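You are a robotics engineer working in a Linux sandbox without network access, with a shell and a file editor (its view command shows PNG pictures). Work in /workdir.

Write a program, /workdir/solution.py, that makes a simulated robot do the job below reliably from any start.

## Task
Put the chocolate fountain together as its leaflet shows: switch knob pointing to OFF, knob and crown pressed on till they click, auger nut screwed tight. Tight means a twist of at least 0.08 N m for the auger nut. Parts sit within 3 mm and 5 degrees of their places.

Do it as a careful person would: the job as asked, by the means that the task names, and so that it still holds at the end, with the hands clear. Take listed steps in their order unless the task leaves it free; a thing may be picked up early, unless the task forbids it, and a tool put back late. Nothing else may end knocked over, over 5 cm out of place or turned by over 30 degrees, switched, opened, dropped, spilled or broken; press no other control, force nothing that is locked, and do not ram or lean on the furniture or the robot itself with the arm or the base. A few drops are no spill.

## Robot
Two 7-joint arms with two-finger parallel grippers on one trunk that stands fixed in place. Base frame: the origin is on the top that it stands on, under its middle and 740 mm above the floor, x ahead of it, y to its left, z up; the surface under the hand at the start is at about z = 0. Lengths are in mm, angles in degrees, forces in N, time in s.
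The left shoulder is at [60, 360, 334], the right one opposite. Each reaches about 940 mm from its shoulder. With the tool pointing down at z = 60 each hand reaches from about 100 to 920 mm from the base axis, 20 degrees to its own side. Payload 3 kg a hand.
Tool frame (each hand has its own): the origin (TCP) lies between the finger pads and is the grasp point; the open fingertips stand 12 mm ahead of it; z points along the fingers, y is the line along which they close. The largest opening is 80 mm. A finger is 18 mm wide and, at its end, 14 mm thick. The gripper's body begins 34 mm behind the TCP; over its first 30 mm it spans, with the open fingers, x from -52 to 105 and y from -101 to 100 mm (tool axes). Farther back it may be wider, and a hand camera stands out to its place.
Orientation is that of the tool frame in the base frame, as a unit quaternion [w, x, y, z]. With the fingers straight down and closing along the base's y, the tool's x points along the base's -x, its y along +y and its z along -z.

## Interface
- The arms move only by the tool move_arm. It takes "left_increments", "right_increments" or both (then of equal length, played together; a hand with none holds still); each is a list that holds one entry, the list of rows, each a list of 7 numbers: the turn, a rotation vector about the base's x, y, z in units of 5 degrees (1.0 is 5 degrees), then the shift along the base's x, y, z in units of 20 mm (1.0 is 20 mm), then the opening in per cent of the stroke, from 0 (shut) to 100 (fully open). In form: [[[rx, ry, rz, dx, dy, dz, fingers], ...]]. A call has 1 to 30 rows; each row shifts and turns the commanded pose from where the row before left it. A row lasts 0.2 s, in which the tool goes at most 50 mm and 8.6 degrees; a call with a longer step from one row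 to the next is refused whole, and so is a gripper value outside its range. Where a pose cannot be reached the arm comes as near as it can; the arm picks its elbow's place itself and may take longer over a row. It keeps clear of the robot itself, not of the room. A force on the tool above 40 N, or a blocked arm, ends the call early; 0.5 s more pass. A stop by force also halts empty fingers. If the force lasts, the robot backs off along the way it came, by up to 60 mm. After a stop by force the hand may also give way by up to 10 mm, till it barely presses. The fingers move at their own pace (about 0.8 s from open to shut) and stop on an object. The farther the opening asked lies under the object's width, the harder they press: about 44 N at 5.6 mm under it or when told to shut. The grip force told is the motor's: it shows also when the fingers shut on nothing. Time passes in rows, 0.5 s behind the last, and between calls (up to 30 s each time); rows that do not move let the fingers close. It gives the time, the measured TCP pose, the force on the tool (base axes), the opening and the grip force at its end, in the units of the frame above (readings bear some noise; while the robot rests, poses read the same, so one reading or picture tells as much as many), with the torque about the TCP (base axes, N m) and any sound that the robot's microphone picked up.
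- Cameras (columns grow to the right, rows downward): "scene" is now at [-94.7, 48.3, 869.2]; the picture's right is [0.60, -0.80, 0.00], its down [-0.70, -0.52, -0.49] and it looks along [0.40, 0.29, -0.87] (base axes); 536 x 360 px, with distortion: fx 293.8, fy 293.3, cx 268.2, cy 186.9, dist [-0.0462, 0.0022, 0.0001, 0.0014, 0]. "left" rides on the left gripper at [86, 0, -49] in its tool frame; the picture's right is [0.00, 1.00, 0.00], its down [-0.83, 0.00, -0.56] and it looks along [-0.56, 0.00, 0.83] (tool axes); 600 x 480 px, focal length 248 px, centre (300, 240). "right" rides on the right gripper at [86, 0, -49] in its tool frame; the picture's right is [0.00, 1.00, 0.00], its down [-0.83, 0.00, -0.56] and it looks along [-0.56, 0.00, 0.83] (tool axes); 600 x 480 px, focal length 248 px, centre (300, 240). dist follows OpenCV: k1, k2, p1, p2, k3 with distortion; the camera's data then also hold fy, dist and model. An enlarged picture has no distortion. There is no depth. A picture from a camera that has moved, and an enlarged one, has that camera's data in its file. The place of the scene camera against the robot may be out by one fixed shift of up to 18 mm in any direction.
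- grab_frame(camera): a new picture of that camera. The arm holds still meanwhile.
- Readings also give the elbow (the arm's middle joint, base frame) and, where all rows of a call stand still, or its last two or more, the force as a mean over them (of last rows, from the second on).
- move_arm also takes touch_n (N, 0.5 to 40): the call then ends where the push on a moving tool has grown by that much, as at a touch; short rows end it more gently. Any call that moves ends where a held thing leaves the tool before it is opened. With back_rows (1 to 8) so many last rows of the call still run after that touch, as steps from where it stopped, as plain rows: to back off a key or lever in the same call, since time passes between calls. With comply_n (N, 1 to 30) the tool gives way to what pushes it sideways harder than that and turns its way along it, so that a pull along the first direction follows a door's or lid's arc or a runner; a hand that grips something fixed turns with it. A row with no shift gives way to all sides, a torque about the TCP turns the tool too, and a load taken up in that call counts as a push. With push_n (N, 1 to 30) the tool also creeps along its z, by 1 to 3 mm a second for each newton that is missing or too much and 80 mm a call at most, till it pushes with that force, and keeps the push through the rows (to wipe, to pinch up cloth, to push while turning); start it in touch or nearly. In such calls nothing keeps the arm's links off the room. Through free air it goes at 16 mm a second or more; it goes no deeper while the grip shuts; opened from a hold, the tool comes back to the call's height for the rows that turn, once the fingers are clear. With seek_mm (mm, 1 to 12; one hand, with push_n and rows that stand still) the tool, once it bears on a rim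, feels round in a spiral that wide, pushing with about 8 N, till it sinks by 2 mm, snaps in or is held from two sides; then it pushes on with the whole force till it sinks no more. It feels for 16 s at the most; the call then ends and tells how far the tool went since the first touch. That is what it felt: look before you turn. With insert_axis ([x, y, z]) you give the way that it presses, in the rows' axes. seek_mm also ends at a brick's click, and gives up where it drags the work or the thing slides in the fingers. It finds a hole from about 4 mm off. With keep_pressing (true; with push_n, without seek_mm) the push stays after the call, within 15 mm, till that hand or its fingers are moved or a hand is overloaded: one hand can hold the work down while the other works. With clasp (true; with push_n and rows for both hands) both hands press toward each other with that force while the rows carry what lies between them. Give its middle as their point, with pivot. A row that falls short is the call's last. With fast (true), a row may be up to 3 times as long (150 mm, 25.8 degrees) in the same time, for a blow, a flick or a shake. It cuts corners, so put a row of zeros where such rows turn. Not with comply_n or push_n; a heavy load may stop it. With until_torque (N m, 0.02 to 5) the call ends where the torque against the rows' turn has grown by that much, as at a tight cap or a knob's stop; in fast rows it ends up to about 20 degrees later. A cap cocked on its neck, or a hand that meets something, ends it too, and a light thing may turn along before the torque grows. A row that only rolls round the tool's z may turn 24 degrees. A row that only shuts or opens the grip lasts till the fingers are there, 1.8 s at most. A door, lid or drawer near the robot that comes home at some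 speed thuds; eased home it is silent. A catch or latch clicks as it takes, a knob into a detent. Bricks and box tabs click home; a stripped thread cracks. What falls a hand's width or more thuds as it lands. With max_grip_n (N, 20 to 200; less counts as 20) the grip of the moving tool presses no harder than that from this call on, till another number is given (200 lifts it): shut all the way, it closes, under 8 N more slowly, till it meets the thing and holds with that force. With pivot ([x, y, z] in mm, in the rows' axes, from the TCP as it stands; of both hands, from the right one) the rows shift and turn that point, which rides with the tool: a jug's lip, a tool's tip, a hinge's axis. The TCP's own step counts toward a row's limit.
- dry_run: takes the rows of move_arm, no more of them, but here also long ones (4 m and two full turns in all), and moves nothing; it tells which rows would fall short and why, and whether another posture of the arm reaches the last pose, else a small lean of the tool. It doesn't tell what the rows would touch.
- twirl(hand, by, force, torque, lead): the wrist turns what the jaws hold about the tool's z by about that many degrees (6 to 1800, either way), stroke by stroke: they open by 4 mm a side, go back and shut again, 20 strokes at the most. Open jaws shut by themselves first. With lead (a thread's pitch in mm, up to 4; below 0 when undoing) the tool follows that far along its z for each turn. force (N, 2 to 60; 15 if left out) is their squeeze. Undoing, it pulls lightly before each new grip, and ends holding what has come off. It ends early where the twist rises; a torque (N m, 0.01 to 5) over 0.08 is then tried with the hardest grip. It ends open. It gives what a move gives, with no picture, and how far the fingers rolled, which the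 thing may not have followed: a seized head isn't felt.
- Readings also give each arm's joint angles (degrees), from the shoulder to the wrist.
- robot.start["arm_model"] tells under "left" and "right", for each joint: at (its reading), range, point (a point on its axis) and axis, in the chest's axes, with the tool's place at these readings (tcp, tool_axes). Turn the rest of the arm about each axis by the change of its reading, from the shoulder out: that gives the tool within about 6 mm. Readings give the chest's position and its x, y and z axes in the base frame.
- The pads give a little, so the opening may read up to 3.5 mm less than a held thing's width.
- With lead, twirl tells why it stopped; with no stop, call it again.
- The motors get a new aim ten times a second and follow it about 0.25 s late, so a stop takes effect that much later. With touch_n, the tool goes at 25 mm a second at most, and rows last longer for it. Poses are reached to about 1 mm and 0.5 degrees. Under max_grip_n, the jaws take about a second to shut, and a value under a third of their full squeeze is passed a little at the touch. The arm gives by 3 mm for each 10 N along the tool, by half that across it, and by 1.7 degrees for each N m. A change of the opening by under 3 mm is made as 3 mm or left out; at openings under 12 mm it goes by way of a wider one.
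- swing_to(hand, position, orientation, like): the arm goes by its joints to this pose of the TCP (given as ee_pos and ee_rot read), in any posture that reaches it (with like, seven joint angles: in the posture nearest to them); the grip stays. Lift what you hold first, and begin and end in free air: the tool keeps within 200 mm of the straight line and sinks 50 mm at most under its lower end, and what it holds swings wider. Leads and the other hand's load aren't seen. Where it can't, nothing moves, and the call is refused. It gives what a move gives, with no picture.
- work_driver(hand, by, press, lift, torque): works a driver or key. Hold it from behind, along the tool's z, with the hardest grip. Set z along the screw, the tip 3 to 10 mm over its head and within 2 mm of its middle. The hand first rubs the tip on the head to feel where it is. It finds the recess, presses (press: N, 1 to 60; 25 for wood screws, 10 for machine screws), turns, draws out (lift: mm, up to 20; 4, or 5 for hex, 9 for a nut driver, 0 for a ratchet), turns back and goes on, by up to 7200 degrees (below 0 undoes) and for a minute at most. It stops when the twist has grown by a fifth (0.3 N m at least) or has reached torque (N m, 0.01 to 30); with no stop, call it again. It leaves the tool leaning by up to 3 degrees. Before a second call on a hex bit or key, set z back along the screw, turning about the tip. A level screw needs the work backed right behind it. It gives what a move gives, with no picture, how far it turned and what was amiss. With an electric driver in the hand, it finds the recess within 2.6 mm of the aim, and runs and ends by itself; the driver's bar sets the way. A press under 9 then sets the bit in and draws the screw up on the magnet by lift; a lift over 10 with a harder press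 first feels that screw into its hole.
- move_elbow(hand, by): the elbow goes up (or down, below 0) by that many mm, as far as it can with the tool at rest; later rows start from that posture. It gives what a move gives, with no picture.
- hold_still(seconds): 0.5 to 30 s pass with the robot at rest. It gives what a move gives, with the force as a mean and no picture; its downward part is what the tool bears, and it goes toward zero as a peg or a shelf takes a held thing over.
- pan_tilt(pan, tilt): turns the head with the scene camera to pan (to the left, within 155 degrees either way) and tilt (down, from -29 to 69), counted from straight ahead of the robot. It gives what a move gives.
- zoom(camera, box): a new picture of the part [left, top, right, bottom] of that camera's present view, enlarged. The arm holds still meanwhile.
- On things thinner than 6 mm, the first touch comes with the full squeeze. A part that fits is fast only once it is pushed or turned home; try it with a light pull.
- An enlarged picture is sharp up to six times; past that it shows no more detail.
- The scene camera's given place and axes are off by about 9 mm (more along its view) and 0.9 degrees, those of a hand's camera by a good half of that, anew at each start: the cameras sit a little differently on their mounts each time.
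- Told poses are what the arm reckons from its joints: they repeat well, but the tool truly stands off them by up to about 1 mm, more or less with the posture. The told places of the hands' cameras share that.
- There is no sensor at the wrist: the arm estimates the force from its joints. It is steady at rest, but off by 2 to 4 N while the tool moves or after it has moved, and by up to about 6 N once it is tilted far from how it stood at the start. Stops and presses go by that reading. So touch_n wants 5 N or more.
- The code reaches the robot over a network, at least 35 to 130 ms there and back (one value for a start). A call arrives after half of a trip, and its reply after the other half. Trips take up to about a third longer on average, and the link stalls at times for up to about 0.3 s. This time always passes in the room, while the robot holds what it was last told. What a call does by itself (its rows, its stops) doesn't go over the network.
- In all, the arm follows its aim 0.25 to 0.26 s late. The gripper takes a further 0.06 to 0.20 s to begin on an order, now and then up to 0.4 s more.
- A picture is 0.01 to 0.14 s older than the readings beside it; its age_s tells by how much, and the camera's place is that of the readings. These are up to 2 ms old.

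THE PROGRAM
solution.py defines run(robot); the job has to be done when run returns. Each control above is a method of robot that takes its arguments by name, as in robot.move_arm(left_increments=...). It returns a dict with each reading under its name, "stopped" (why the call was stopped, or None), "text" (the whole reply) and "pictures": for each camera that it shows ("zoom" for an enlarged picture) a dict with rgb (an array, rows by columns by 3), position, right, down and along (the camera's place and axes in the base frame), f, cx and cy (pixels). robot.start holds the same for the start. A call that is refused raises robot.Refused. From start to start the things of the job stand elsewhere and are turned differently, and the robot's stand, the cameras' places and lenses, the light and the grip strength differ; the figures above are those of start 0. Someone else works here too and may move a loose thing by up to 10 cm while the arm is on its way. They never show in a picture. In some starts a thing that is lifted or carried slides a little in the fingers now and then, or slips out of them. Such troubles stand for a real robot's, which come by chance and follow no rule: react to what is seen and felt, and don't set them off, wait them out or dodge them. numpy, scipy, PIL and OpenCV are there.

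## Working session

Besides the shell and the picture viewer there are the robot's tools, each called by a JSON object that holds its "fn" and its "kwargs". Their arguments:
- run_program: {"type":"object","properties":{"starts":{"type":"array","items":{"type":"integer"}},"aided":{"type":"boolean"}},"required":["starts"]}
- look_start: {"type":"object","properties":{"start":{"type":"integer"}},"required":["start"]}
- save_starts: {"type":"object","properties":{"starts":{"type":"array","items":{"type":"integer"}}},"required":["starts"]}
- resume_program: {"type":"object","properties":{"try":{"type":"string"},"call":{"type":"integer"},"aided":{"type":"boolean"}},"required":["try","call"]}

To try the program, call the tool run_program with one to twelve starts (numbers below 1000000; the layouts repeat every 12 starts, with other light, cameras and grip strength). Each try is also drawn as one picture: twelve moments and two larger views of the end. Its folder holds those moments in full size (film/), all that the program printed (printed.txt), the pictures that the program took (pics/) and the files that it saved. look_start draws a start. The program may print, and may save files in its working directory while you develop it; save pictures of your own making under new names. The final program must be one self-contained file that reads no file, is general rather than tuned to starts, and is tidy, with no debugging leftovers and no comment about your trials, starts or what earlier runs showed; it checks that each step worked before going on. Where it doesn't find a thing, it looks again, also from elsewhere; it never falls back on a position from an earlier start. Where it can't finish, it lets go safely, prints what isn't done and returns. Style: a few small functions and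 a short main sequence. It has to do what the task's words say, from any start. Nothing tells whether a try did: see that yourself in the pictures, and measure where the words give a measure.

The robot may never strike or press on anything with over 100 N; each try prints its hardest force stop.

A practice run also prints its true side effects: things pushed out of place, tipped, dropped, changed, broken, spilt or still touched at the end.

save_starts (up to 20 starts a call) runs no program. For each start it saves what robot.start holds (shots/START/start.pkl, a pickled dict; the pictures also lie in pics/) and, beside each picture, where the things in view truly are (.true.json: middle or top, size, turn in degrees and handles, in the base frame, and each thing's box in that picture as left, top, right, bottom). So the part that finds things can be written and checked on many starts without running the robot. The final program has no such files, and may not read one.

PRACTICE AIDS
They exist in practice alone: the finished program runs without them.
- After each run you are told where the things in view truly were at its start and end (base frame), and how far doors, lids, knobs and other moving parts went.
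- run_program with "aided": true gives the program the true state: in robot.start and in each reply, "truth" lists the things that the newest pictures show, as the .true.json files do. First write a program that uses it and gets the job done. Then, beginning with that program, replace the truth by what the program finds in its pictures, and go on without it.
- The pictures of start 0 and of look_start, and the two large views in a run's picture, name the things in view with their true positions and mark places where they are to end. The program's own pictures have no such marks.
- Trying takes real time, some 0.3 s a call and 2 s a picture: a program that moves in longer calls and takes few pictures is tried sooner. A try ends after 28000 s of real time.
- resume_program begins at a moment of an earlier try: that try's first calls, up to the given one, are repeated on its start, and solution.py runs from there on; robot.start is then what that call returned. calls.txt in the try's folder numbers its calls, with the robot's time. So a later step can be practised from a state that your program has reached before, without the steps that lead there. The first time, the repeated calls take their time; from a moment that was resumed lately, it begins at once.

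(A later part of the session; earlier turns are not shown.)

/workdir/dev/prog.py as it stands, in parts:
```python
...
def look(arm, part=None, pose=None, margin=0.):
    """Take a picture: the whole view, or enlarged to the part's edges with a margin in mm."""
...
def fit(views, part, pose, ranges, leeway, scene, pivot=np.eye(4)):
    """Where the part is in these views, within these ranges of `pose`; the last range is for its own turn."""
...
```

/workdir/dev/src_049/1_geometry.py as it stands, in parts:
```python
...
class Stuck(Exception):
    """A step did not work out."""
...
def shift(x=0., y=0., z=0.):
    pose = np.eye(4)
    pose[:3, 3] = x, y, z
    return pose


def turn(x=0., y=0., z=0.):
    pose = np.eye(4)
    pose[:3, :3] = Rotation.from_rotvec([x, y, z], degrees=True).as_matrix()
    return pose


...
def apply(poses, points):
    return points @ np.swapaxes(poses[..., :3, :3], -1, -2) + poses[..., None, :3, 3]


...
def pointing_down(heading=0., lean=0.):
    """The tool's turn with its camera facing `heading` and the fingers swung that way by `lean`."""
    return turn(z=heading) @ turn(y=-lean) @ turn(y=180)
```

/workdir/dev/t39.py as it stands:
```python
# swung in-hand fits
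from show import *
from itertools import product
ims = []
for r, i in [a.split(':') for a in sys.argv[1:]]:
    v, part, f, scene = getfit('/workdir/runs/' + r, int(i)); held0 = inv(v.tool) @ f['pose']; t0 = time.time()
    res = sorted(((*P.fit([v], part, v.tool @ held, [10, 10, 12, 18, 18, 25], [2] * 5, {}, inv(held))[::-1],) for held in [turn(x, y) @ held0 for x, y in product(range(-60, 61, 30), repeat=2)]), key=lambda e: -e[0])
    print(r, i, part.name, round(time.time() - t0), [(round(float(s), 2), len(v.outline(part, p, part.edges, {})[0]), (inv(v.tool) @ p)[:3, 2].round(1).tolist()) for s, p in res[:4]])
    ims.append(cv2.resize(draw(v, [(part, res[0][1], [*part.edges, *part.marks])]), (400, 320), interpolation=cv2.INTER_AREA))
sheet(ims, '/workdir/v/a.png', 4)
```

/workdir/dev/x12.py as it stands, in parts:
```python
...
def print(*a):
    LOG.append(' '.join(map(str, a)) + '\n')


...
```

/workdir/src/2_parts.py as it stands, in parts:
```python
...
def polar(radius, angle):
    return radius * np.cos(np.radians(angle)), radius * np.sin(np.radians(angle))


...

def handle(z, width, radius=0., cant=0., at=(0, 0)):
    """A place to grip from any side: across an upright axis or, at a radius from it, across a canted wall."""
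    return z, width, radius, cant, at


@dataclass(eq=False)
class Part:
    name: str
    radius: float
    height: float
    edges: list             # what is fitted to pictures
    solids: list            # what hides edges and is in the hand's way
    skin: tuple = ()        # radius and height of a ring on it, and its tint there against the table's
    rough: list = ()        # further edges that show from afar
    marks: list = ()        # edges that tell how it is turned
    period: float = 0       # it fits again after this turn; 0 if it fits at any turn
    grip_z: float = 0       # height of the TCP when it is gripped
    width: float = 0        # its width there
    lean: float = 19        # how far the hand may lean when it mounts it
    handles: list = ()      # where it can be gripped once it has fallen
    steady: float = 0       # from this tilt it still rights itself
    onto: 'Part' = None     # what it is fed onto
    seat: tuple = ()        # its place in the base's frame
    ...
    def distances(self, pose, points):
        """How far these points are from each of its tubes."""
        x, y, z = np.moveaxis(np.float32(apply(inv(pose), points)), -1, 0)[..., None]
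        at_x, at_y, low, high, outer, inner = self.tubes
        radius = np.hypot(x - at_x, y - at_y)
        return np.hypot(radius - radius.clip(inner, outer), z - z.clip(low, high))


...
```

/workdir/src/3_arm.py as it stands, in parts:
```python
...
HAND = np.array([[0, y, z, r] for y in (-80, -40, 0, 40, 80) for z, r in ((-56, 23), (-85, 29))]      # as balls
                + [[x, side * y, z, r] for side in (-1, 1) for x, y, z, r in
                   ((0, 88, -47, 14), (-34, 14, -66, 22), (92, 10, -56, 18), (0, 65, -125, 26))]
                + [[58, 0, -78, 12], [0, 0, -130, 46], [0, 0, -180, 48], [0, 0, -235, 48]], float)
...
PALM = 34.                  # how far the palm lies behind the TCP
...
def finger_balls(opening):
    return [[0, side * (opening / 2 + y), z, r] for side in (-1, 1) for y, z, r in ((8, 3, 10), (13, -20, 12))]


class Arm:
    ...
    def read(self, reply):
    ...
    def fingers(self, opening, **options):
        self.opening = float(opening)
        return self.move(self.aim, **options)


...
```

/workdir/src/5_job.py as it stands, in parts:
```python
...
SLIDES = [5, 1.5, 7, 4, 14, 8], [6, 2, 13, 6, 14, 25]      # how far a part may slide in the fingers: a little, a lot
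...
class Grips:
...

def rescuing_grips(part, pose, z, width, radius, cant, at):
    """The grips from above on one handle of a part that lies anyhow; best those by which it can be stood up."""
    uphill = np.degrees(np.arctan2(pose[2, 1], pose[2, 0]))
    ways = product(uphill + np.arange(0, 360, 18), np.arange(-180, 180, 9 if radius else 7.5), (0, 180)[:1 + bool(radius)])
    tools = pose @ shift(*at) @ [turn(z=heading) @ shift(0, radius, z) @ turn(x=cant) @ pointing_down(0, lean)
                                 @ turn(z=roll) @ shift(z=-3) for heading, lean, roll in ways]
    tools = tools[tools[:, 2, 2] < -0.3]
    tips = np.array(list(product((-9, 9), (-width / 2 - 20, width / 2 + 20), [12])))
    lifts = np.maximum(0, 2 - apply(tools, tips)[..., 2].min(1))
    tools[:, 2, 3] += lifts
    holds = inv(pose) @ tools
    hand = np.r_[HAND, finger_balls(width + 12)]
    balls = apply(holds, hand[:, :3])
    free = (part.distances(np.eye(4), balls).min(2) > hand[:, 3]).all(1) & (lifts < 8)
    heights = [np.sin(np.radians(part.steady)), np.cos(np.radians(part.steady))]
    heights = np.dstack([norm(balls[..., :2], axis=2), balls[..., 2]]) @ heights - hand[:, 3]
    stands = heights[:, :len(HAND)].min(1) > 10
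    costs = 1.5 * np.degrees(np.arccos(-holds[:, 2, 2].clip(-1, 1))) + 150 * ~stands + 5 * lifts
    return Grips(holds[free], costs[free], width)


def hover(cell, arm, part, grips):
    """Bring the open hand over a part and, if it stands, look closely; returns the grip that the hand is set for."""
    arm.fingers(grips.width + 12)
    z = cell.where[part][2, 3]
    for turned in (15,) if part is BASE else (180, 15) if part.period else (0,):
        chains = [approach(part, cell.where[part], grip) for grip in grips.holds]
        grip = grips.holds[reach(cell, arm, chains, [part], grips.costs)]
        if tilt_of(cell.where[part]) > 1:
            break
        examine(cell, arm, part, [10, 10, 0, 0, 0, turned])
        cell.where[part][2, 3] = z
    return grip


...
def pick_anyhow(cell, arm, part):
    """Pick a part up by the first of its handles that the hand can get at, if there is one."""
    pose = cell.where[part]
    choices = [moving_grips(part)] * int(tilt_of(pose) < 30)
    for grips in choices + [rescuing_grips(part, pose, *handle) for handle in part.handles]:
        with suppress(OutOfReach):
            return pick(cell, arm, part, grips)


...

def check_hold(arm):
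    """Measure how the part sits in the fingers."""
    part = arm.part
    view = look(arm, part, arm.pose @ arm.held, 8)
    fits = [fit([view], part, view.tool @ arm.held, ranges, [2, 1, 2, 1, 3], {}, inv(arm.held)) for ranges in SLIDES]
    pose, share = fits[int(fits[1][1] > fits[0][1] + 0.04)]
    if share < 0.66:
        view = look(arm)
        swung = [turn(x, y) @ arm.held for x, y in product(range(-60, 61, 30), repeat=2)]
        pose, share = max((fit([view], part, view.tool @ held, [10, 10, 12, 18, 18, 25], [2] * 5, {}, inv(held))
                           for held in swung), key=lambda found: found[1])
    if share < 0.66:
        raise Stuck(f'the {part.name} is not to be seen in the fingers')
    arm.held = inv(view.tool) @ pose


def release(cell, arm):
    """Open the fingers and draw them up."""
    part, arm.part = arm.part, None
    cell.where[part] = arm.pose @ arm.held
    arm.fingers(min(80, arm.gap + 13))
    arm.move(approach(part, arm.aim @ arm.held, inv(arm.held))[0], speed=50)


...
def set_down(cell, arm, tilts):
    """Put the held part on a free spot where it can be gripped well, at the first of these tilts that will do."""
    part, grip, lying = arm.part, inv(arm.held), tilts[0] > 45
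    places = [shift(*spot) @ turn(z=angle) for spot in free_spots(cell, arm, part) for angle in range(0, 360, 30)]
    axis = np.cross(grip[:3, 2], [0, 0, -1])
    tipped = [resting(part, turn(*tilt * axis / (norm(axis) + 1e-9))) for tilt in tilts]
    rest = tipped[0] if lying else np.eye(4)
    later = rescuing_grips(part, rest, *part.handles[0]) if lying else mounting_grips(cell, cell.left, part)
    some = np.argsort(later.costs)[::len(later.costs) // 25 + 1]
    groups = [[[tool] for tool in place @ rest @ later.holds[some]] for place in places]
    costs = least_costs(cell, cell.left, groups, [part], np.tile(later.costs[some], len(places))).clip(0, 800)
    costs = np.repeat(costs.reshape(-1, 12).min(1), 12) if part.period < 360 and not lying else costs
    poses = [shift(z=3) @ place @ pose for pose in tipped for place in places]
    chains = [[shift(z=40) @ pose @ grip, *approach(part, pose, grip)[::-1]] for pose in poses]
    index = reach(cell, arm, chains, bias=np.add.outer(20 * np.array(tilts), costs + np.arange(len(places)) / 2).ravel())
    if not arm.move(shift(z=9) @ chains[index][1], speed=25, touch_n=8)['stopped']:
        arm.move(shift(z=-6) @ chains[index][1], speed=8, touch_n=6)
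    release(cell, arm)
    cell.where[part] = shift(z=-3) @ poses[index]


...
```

View /workdir/v/a.png

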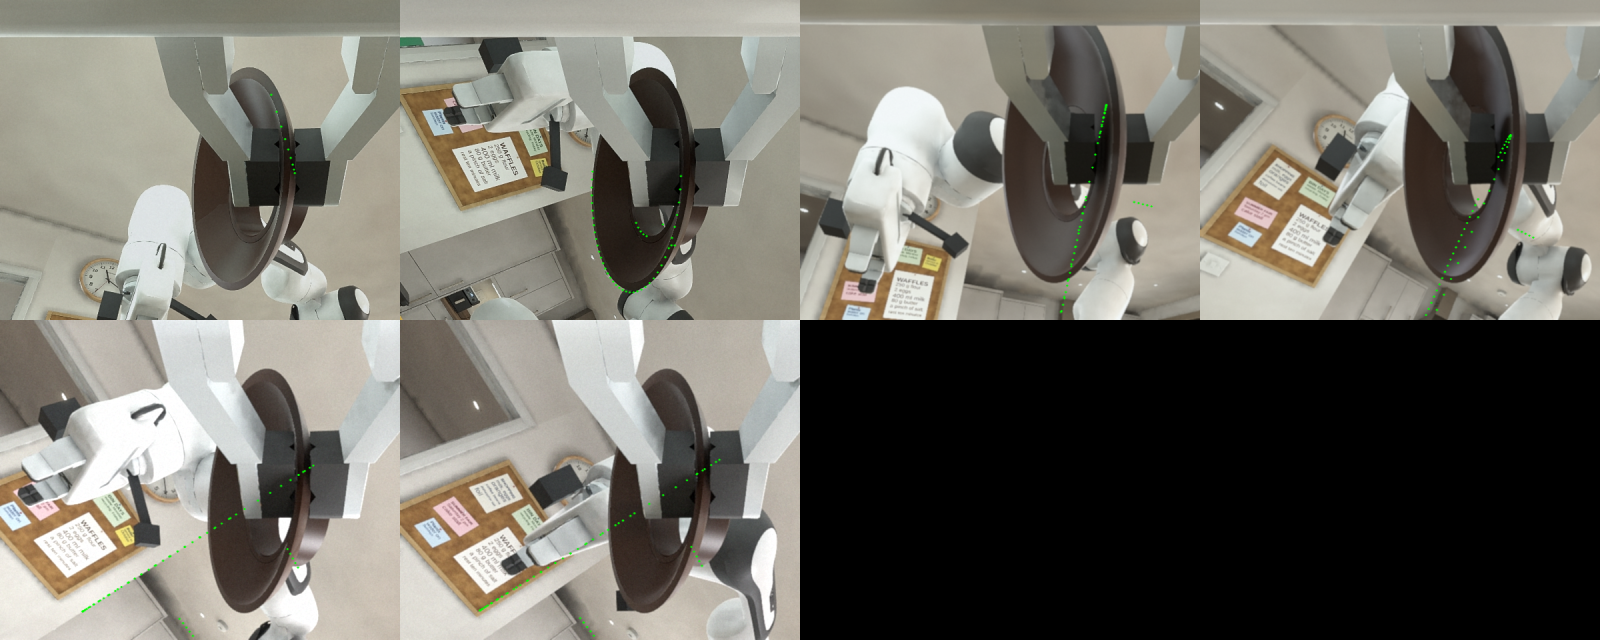

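```bash
cd /workdir; export OMP_NUM_THREADS=1 OPENBLAS_NUM_THREADS=1; cat > dev/ed.py <<'E'
def edit(p, *pairs):
    s = open(p).read()
    for a, b in pairs:
        assert s.count(a) == 1, (p, a, s.count(a))
        s = s.replace(a, b)
    open(p, 'w').write(s)
def between(p, a, b, new):
    s = open(p).read(); i = s.index(a); j = s.index(b, i); open(p, 'w').write(s[:i] + new + s[j:])
E
PYTHONPATH=dev python3 - <<'E'
from ed import *
between('src/1_geometry.py', 'def handle(', '@dataclass(eq=False)', '''@dataclass
class Handle:
    """A place to grip from any side: across an upright axis or, at a radius from it, across a canted wall."""
    z: float
    width: float
    radius: float = 0
    cant: float = 0
    at: tuple = (0, 0)

    def holds(self, headings, leans):
        """The tool's poses, in the part's frame, with the fingers on it."""
        return np.array([shift(*self.at) @ turn(z=heading) @ shift(0, self.radius, self.z) @ turn(x=self.cant)
                         @ pointing_down(0, lean) @ turn(z=roll) @ shift(z=-3)
                         for heading, lean, roll in product(headings, leans, (0, 180) if self.radius else (0,))])


''') if 'def handle(' in open('src/1_geometry.py').read() else None
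import re
for p in 'src/1_geometry.py', 'src/2_parts.py':
    s = open(p).read()
    if 'def handle(' in s:
        i = s.index('def handle('); j = s.index('@dataclass(eq=False)')
        s = s[:i] + '''@dataclass
class Handle:
    """A place to grip from any side: across an upright axis or, at a radius from it, across a canted wall."""
    z: float
    width: float
    radius: float = 0
    cant: float = 0
    at: tuple = (0, 0)

    def holds(self, headings, leans):
        """The tool's poses, in the part's frame, with the fingers on it."""
        return np.array([shift(*self.at) @ turn(z=heading) @ shift(0, self.radius, self.z) @ turn(x=self.cant)
                         @ pointing_down(0, lean) @ turn(z=roll) @ shift(z=-3)
                         for heading, lean, roll in product(headings, leans, (0, 180) if self.radius else (0,))])


''' + s[j:]
    open(p, 'w').write(re.sub(r'\bhandle\(', 'Handle(', s))
between('src/5_job.py', 'def rescuing_grips(', 'def hover(', '''def rescuing_grips(part, pose, handle):
    """The grips from above on one handle of a part that lies anyhow; best those by which it can be stood up."""
    uphill = np.degrees(np.arctan2(pose[2, 1], pose[2, 0]))
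    tools = pose @ handle.holds(uphill + np.arange(0, 360, 18), np.arange(-180, 180, 7.5))
    tools = tools[tools[:, 2, 2] < -0.3]
    tips = np.array(list(product((-9, 9), (-handle.width / 2 - 20, handle.width / 2 + 20), [12])))
    lifts = np.maximum(0, 2 - apply(tools, tips)[..., 2].min(1))
    tools[:, 2, 3] += lifts
    holds, hand = inv(pose) @ tools, np.r_[HAND, finger_balls(handle.width + 12)]
    balls = apply(holds, hand[:, :3])
    free = (part.distances(np.eye(4), balls).min(2) > hand[:, 3]).all(1) & (lifts < 8)
    heights = np.dstack([balls[..., 2], norm(balls[..., :2], axis=2)]) @ polar(1, part.steady) - hand[:, 3]
    stands = heights[:, :len(HAND)].min(1) > 10
    costs = 1.5 * np.degrees(np.arccos(-holds[:, 2, 2].clip(-1, 1))) + 150 * ~stands + 5 * lifts
    return Grips(holds[free], costs[free], handle.width)


''')
edit('src/5_job.py', ("rescuing_grips(part, pose, *handle)", "rescuing_grips(part, pose, handle)"), ("*part.handles[0])", "part.handles[0])"))
between('src/5_job.py', 'def check_hold(', 'def release(', '''def swings(arm):
    """The ways that the held part may have swung round: about the pads, and flat onto a wall between them."""
    walls = [handle for handle in arm.part.handles if handle.radius and abs(handle.width - arm.gap) < 5]
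    helds = inv(walls[0].holds([0], [0])) if walls else [arm.held]
    helds = [turn(y=angle) @ held for held in helds for angle in range(-180, 180, 20)]
    return [held for held in helds if apply(held, arm.part.rims)[:, 2].min() > -PALM - 15]


def check_hold(arm):
    """Measure how the part sits in the fingers."""
    def measured(held, ranges):
        return fit([view], part, view.tool @ held, ranges, [2, 1, 2, 1, 3], {}, inv(held))

    part = arm.part
    view = look(arm, part, arm.pose @ arm.held, 8)
    near, far = (measured(arm.held, ranges) for ranges in SLIDES)
    pose, share = far if far[1] > near[1] + 0.04 else near
    if share < 0.66:
        view = look(arm)
        pose, share = max((measured(held, [8, 5, 10, 10, 14, 10]) for held in swings(arm)), key=lambda found: found[1])
    if share < 0.66:
        raise Stuck(f'the {part.name} is not to be seen in the fingers')
    arm.held = inv(view.tool) @ pose


''')
E
dev/build.sh > /dev/null; cd dev; python3 - <<'E'
from ed import *
between('t39.py', '    res = ', '    print(', '''    arm = types.SimpleNamespace(part=part, held=held0, gap=v.gap); print('gap', v.gap, len(P.swings(arm)))
    res = sorted(((*P.fit([v], part, v.tool @ held, [8, 5, 10, 10, 14, 10], [2, 1, 2, 1, 3], {}, inv(held))[::-1],) for held in P.swings(arm)), key=lambda e: -e[0])
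''')
E
python3 t39.py 049_start83:200 049_start83:202 049_start80:130 049_start80:132 049_start82:150 049_start82:152
```

```text
gap 4.6 26
049_start83 200 small tier 1 [(0.98, 50, [-0.4, -0.8, 0.4]), (0.89, 52, [-0.4, -0.8, 0.5]), (0.7, 30, [0.4, -0.8, 0.5]), (0.69, 39, [-0.4, -0.8, 0.4])]
gap 4.6 26
049_start83 202 small tier 1 [(0.99, 50, [-0.4, -0.8, 0.4]), (0.97, 51, [-0.4, -0.8, 0.4]), (0.92, 9, [-0.5, 0.8, -0.3]), (0.79, 39, [-0.4, -0.8, 0.4])]
gap 8.7 16
049_start80 130 medium tier 2 [(0.42, 73, [-0.6, 0.1, -0.8]), (0.42, 82, [-0.1, -0.1, 1.0]), (0.41, 50, [0.6, 0.0, 0.8]), (0.39, 82, [-0.1, -0.1, 1.0])]
gap 8.7 16
049_start80 132 medium tier 2 [(0.45, 63, [-0.5, 0.0, 0.9]), (0.44, 38, [-0.3, -0.0, -1.0]), (0.43, 87, [-1.0, 0.0, 0.2]), (0.41, 70, [-0.6, 0.1, -0.8])]
gap 4.2 26
049_start82 150 small tier 2 [(0.95, 57, [-0.3, -0.8, 0.4]), (0.92, 56, [-0.3, -0.8, 0.4]), (0.64, 15, [-0.5, -0.8, -0.3]), (0.61, 38, [0.5, 0.8, 0.3])]
gap 4.2 26
049_start82 152 small tier 2 [(0.97, 57, [-0.3, -0.8, 0.4]), (0.96, 58, [-0.3, -0.8, 0.4]), (0.79, 9, [-0.6, -0.8, -0.2]), (0.66, 27, [-0.6, -0.8, 0.1])]
```

View /workdir/v/a.png

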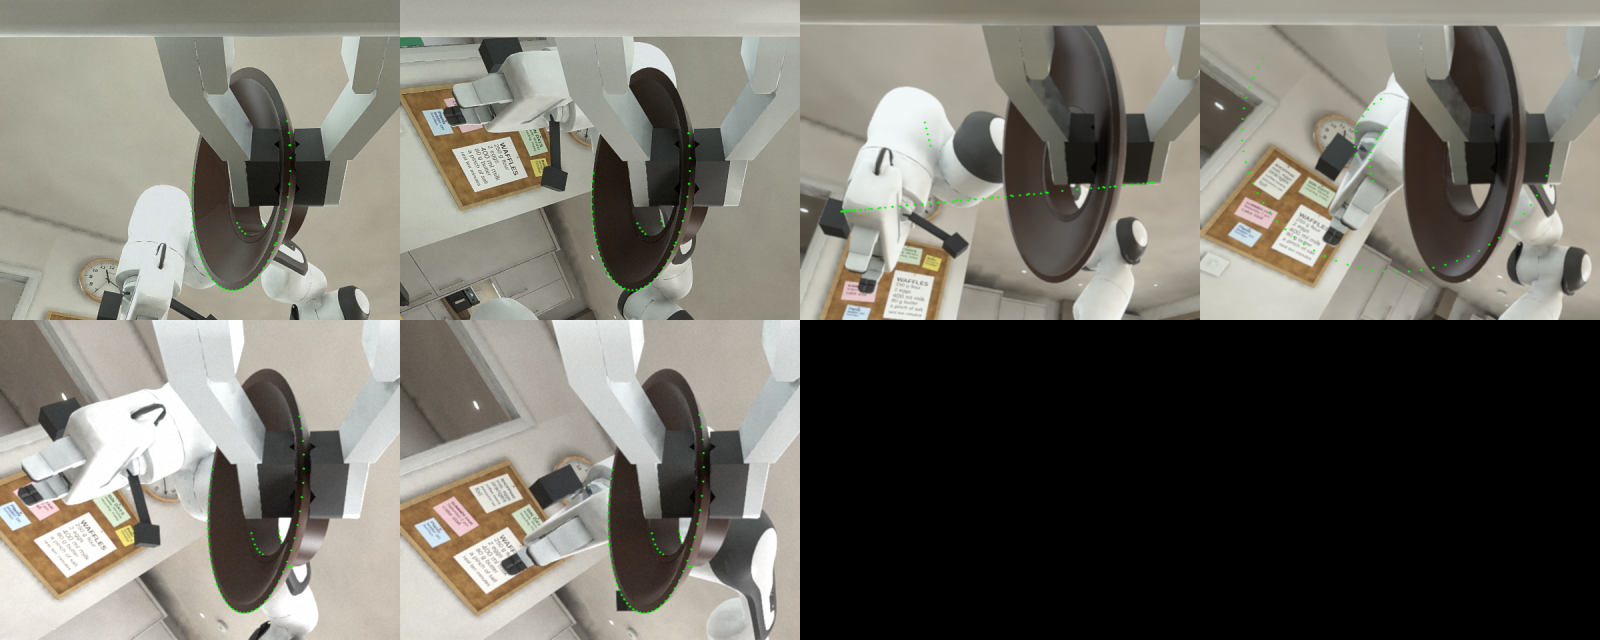

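```bash
cd /workdir; wc -l src/*.py; cat src/1_geometry.py src/2_parts.py
```

```text
   79 src/1_geometry.py
  199 src/2_parts.py
  260 src/3_arm.py
  232 src/4_vision.py
  639 src/5_job.py
 1409 total
"""Assemble the chocolate fountain in the order of its leaflet.

Every part is found with the hand cameras by fitting its outline to pictures, gripped from above,
measured again in the hand, fed onto its seat with a force limit, and checked there by eye.
The left arm builds; a part that it cannot grip upright is first set down where it can.
Lengths are in mm and angles in degrees; poses are 4 x 4 matrices in the base frame.
"""
from contextlib import suppress
from dataclasses import dataclass
from functools import cached_property
from itertools import product

import cv2
import numpy as np
from numpy.linalg import inv, norm
from scipy.optimize import least_squares
from scipy.sparse.csgraph import dijkstra
from scipy.spatial.transform import Rotation


class Stuck(Exception):
    """A step did not work out."""


class OutOfReach(Stuck):
    """The arm cannot get there in any of the ways offered."""


# ---------------------------------------------------------------- poses

def shift(x=0., y=0., z=0.):
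    pose = np.eye(4)
    pose[:3, 3] = x, y, z
    return pose


def turn(x=0., y=0., z=0.):
    pose = np.eye(4)
    pose[:3, :3] = Rotation.from_rotvec([x, y, z], degrees=True).as_matrix()
    return pose


def nudges(steps):
    """Poses for rows of (shift x, y, z, turn x, y, z)."""
    steps = np.asarray(steps, float)
    poses = np.zeros(steps.shape[:-1] + (4, 4)) + np.eye(4)
    poses[..., :3, :3] = Rotation.from_rotvec(steps[..., 3:], degrees=True).as_matrix()
    poses[..., :3, 3] = steps[..., :3]
    return poses


def apply(poses, points):
    return points @ np.swapaxes(poses[..., :3, :3], -1, -2) + poses[..., None, :3, 3]


def difference(start, end):
    """The shift and the rotation vector, in base axes, that lead from one pose to another."""
    spin = Rotation.from_matrix(end[..., :3, :3] @ np.swapaxes(start[..., :3, :3], -1, -2))
    return end[..., :3, 3] - start[..., :3, 3], spin.as_rotvec(degrees=True)


def yaw_of(pose):
    return np.degrees(np.arctan2(pose[1, 0], pose[0, 0]))


def tilt_of(pose):
    return np.degrees(np.arccos(np.clip(pose[2, 2], -1, 1)))


def upright(pose, z):
    """The same place and turn, standing straight at this height."""
    return shift(*pose[:2, 3], z) @ turn(z=yaw_of(pose))


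def pointing_down(heading=0., lean=0.):
    """The tool's turn with its camera facing `heading` and the fingers swung that way by `lean`."""
    return turn(z=heading) @ turn(y=-lean) @ turn(y=180)


# ---------------------------------------------------------------- the parts
# A part's frame has its origin in the middle of its underside, with z up.

def polar(radius, angle):
    return radius * np.cos(np.radians(angle)), radius * np.sin(np.radians(angle))


def curve(points):
    """An edge along these points. An edge is a function of the eye's place: points and tangents."""
    points = np.array(points, float)
    tangents = np.diff(points, axis=0)
    return lambda eye: ((points[1:] + points[:-1]) / 2, tangents / norm(tangents, axis=1, keepdims=True))


def line(start, end, count=8):
    return curve(np.linspace(start, end, count + 1))


def circle(radius, z, at=(0, 0)):
    count = int(12 + 1.5 * radius)
    x, y = polar(radius / np.cos(np.pi / count), np.linspace(0, 360, count + 1))
    return curve(np.c_[x + at[0], y + at[1], np.full_like(x, z)])


def skyline(radius, z):
    """The far half of a circle: the outline of a rounded top."""
    def edge(eye):
        points, tangents = circle(radius, z)(eye)
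        far = points[:, :2] @ eye[:2] < 0
        return points[far], tangents[far]
    return edge


def flanks(radius, low, high, at=(0, 0)):
    """The two outlines of an upright cylinder."""
    def edge(eye):
        away = eye[:2] - at
        half = np.arccos(min(1., radius / norm(away)))
        angles = np.degrees(np.arctan2(away[1], away[0]) + np.array([-half, half]))
        heights = np.linspace(low, high, int(3 + (high - low) / 2.5) if half > 0.9 else 0)
        points = np.array([[*np.add(at, polar(radius, a)), z] for a in angles for z in heights]).reshape(-1, 3)
        return points, np.tile([0., 0., 1.], (len(points), 1))
    return edge


def solid(low, high, outer, inner=0., at=(0, 0)):
    """An upright tube; a pair of radii (at the foot, at the top) makes it conical."""
    return [*at, low, high, *np.broadcast_to(outer, 2), *np.broadcast_to(inner, 2)]


@dataclass
class Handle:
    """A place to grip from any side: across an upright axis or, at a radius from it, across a canted wall."""
    z: float
    width: float
    radius: float = 0
    cant: float = 0
    at: tuple = (0, 0)

    def holds(self, headings, leans):
        """The tool's poses, in the part's frame, with the fingers on it."""
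        return np.array([shift(*self.at) @ turn(z=heading) @ shift(0, self.radius, self.z) @ turn(x=self.cant)
                         @ pointing_down(0, lean) @ turn(z=roll) @ shift(z=-3)
                         for heading, lean, roll in product(headings, leans, (0, 180) if self.radius else (0,))])


@dataclass(eq=False)
class Part:
    name: str
    radius: float
    height: float
    edges: list             # what is fitted to pictures
    solids: list            # what hides edges and is in the hand's way
    skin: tuple = ()        # radius and height of a ring on it, and its tint there against the table's
    rough: list = ()        # further edges that show from afar
    marks: list = ()        # edges that tell how it is turned
    period: float = 0       # it fits again after this turn; 0 if it fits at any turn
    grip_z: float = 0       # height of the TCP when it is gripped
    width: float = 0        # its width there
    lean: float = 19        # how far the hand may lean when it mounts it
    handles: list = ()      # where it can be gripped once it has fallen
    steady: float = 0       # from this tilt it still rights itself
    onto: 'Part' = None     # what it is fed onto
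    seat: tuple = ()        # its place in the base's frame
    travel: float = 0       # how far above its seat it is still free
    snug: float = 0         # how much of that way it has to be pressed or screwed

    @property
    def size(self):
        return max(self.radius, self.height / 2)

    @cached_property
    def tubes(self):
        """Its solids as straight tubes, a cone in steps: x, y, bottom, top, outer and inner radius."""
        tubes = []
        for x, y, low, high, *radii in self.solids:
            levels = np.linspace([low, *radii[::2]], [high, *radii[1::2]], 2 + int(abs(radii[0] - radii[1]) / 8))
            tubes += [[x, y, a[0], b[0], max(a[1], b[1]), min(a[2], b[2])] for a, b in zip(levels, levels[1:])]
        return np.float32(tubes).T

    @cached_property
    def rims(self):
        """Points round the foot and the top of each of its solids."""
        return np.array([(x + dx, y + dy, z) for x, y, low, high, *radii in self.solids
                         for z, radius in zip((low, high), radii) for dx, dy in zip(*polar(radius, np.arange(0, 360, 30)))])

    def distances(self, pose, points):
        """How far these points are from each of its tubes."""
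        x, y, z = np.moveaxis(np.float32(apply(inv(pose), points)), -1, 0)[..., None]
        at_x, at_y, low, high, outer, inner = self.tubes
        radius = np.hypot(x - at_x, y - at_y)
        return np.hypot(radius - radius.clip(inner, outer), z - z.clip(low, high))


def resting(part, pose):
    """This pose, raised or lowered till the part touches the table."""
    return shift(z=-apply(pose, part.rims)[:, 2].min()) @ pose


def gaps_to(scene, points):
    """How far each of these points is from the parts of a scene."""
    return np.min([part.distances(pose, points).min(-1) for part, pose in scene.items()], 0)


def tier(name, bore, skirt, height, seat_z):
    collar, inside = bore + 3.3, np.sqrt(bore ** 2 - 9 ** 2)
    slope = np.degrees(np.arctan2(height - 10, skirt - collar))
    inward, upward = polar(7, slope)
    handles = [Handle(height - 2, 2 * collar), Handle(8.5, skirt - inside, (skirt + inside) / 2),
               Handle(upward, 3, skirt - 1.5 - inward, -90 - slope)]        # collar, bore to rim, skirt
    return Part(name, skirt, height,
                [circle(bore, height), skyline(bore + 2.9, height - 0.1), skyline(bore, height - 13.35),
                 circle(skirt, 0), flanks(collar, height - 8, height - 1.5)],
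                [solid(height - 13.3, height - 0.3, collar, bore),
                 solid(0, height - 10, (skirt, collar), (skirt - 3, bore + 1))],
                (0.77 * skirt, 7, -0.45, 0.39, 0.26), grip_z=height + 3.5, width=2 * collar, handles=handles, steady=65,
                onto=TOWER, seat=(0, 0, seat_z), travel=201 - seat_z)


PINS = [polar(36, angle) for angle in (60, 180, 300)]
FLIGHT = np.array([(*polar(12.1, 30 * k), 16.7 + 1.45 * k) for k in range(61)])     # the corners of the auger's screw

BASE = Part('base', 75, 80,
            [circle(50, 52), flanks(15.9, 54, 63), circle(15.9, 52), skyline(15.85, 64)],
            [solid(0, 52, (75, 64)), solid(52, 64, 16), solid(64, 80, 3), solid(0, 26, 44, at=(88, 0))],
            (58, 50, -0.07, 0.88, 0.42),
            marks=[line((75, side * 44, 26), (115, side * 41, 26)) for side in (-1, 1)]
            + [line((130, -25, 26), (130, 25, 26))], period=360, grip_z=67, width=32, seat=(0, 0, 0))
SHAFT = Part('switch shaft', 3, 11, [circle(2.25, 11), flanks(3, 3, 9.5)], [solid(0, 11, (3, 2.2))], seat=(102, 0, 26))
KNOB = Part('switch knob', 14, 17,
            [skyline(13.15, 16.2), circle(13.7, 0), flanks(13.85, 1, 10)], [solid(0, 16, (13.7, 13))],
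            (10, 17, -0.5, 0.08, -0.02),
            marks=[line((-2.1, side * 4.1, 17.5), (12.3, 0, 17.5), 16) for side in (-1, 1)]
            + [line((-2.1, -4, 17.5), (-2.1, 4, 17.5))], period=360,
            grip_z=17, width=28, lean=31, handles=[Handle(9, 28)], steady=35,
            onto=SHAFT, seat=(102, 0, 26), travel=12, snug=2)
BASIN = Part('basin', 80, 44,
             [circle(16.45, 12), circle(47.1, 3), flanks(20, 4, 10)],
             [solid(0, 12, 20, 16.4), solid(0, 3, 47, 16.4), solid(2, 34, (48, 80), (46, 77.5)),
              solid(34, 44, 80, 77.5)] + [solid(3, 14, (3, 2), at=pin) for pin in PINS],
             rough=[circle(78, 44)],
             marks=[edge for pin in PINS for edge in (circle(2.05, 14, pin), flanks(3, 4, 12, pin))], period=120,
             grip_z=16.5, width=40, lean=8, handles=[Handle(13.5, 40), Handle(37, 3, 79)], steady=20,
             onto=BASE, seat=(0, 0, 52), travel=29)
STAND = Part('drying stand', 28, 24, [circle(27, 12), circle(28, 0)], [solid(0, 12, 28), solid(12, 24, 3)],
             (22, 12, 0.19, 0.29, 0.42))
AUGER = Part('auger', 12, 134,
             [flanks(5, 107, 124), circle(4.3, 125), circle(2, 134), flanks(3, 126, 132), flanks(9.5, 1, 13),
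              circle(9.5, 0)],
             [solid(0, 16, 9.5), solid(18, 86, 10.5), solid(16, 124.5, 5), solid(125, 134, (3, 2))],
             marks=[curve(FLIGHT), curve(FLIGHT[:49] - [0, 0, 1.5]), line(FLIGHT[60], (5.5, 0, 104), 16)]
             + [line(FLIGHT[k], FLIGHT[k + 1], 8) for k in range(48, 60)], period=90,
             grip_z=121, width=10, handles=[Handle(116, 10), Handle(55, 24), Handle(8, 19)], steady=3,
             onto=BASIN, seat=(0, 0, 66), travel=15)
TOWER = Part('tower', 42.5, 130,
             [circle(13.35, 130), skyline(15.5, 129.8), flanks(16, 104, 128), flanks(19.5, 80, 100), flanks(23, 56, 76),
              flanks(26.5, 24, 52)],
             [solid(102, 130, 16, 13.5), solid(78, 102, 19.5, 13.5), solid(54, 78, 23, 13.5),
              solid(20, 54, 26.5, 13.5)] + [solid(0, 12, 6.5, 3.4, pin) for pin in PINS],
             rough=[circle(16, 130), circle(19, 102), circle(22.5, 78), circle(26, 54)],
             marks=[edge for pin in PINS for edge in (circle(3.35, 12, pin), circle(6.4, 11.7, pin))], period=120,
             grip_z=118, width=32, steady=12,
             handles=[Handle(116, 32), Handle(66, 46), Handle(40, 53)] + [Handle(6, 13, at=pin) for pin in PINS],
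             onto=BASIN, seat=(0, 0, 55), travel=146)
LARGE = tier('large tier', 23.45, 60, 26, 95)
MEDIUM = tier('medium tier', 19.95, 49, 25, 122)
SMALL = tier('small tier', 16.45, 38, 24, 147)
CROWN = Part('crown', 20.5, 18,
             [circle(17.45, 18), circle(5.9, 13.5), flanks(20.5, 13, 17), skyline(20.4, 17.8), circle(19.5, 0.3)],
             [solid(0, 17.8, (19.5, 20.3), 17.5), solid(8, 11, 18, 13.5), solid(8, 13.5, 8.7, 5.9)],
             (19, 18, -0.35, 0.25, 0.13), grip_z=17, width=41, handles=[Handle(10, 41)], steady=35,
             onto=TOWER, seat=(0, 0, 176), travel=25, snug=2)
NUT = Part('auger nut', 12, 23,
           [skyline(11.25, 22.6), flanks(11.85, 14, 21), circle(11.8, 12.5), flanks(8, 1, 8), circle(8, 0)],
           [solid(0, 12, 8), solid(12.5, 22.4, (11.8, 11))],
           (6, 23, 0.67, 0.12, 0.08), grip_z=24, width=24, lean=0, handles=[Handle(17, 24), Handle(0, 16)], steady=18,
           onto=AUGER, seat=(0, 0, 191), travel=10, snug=6)
TIERS = [LARGE, MEDIUM, SMALL]
STEPS = [KNOB, BASIN, AUGER, TOWER, *TIERS, CROWN, NUT]
```

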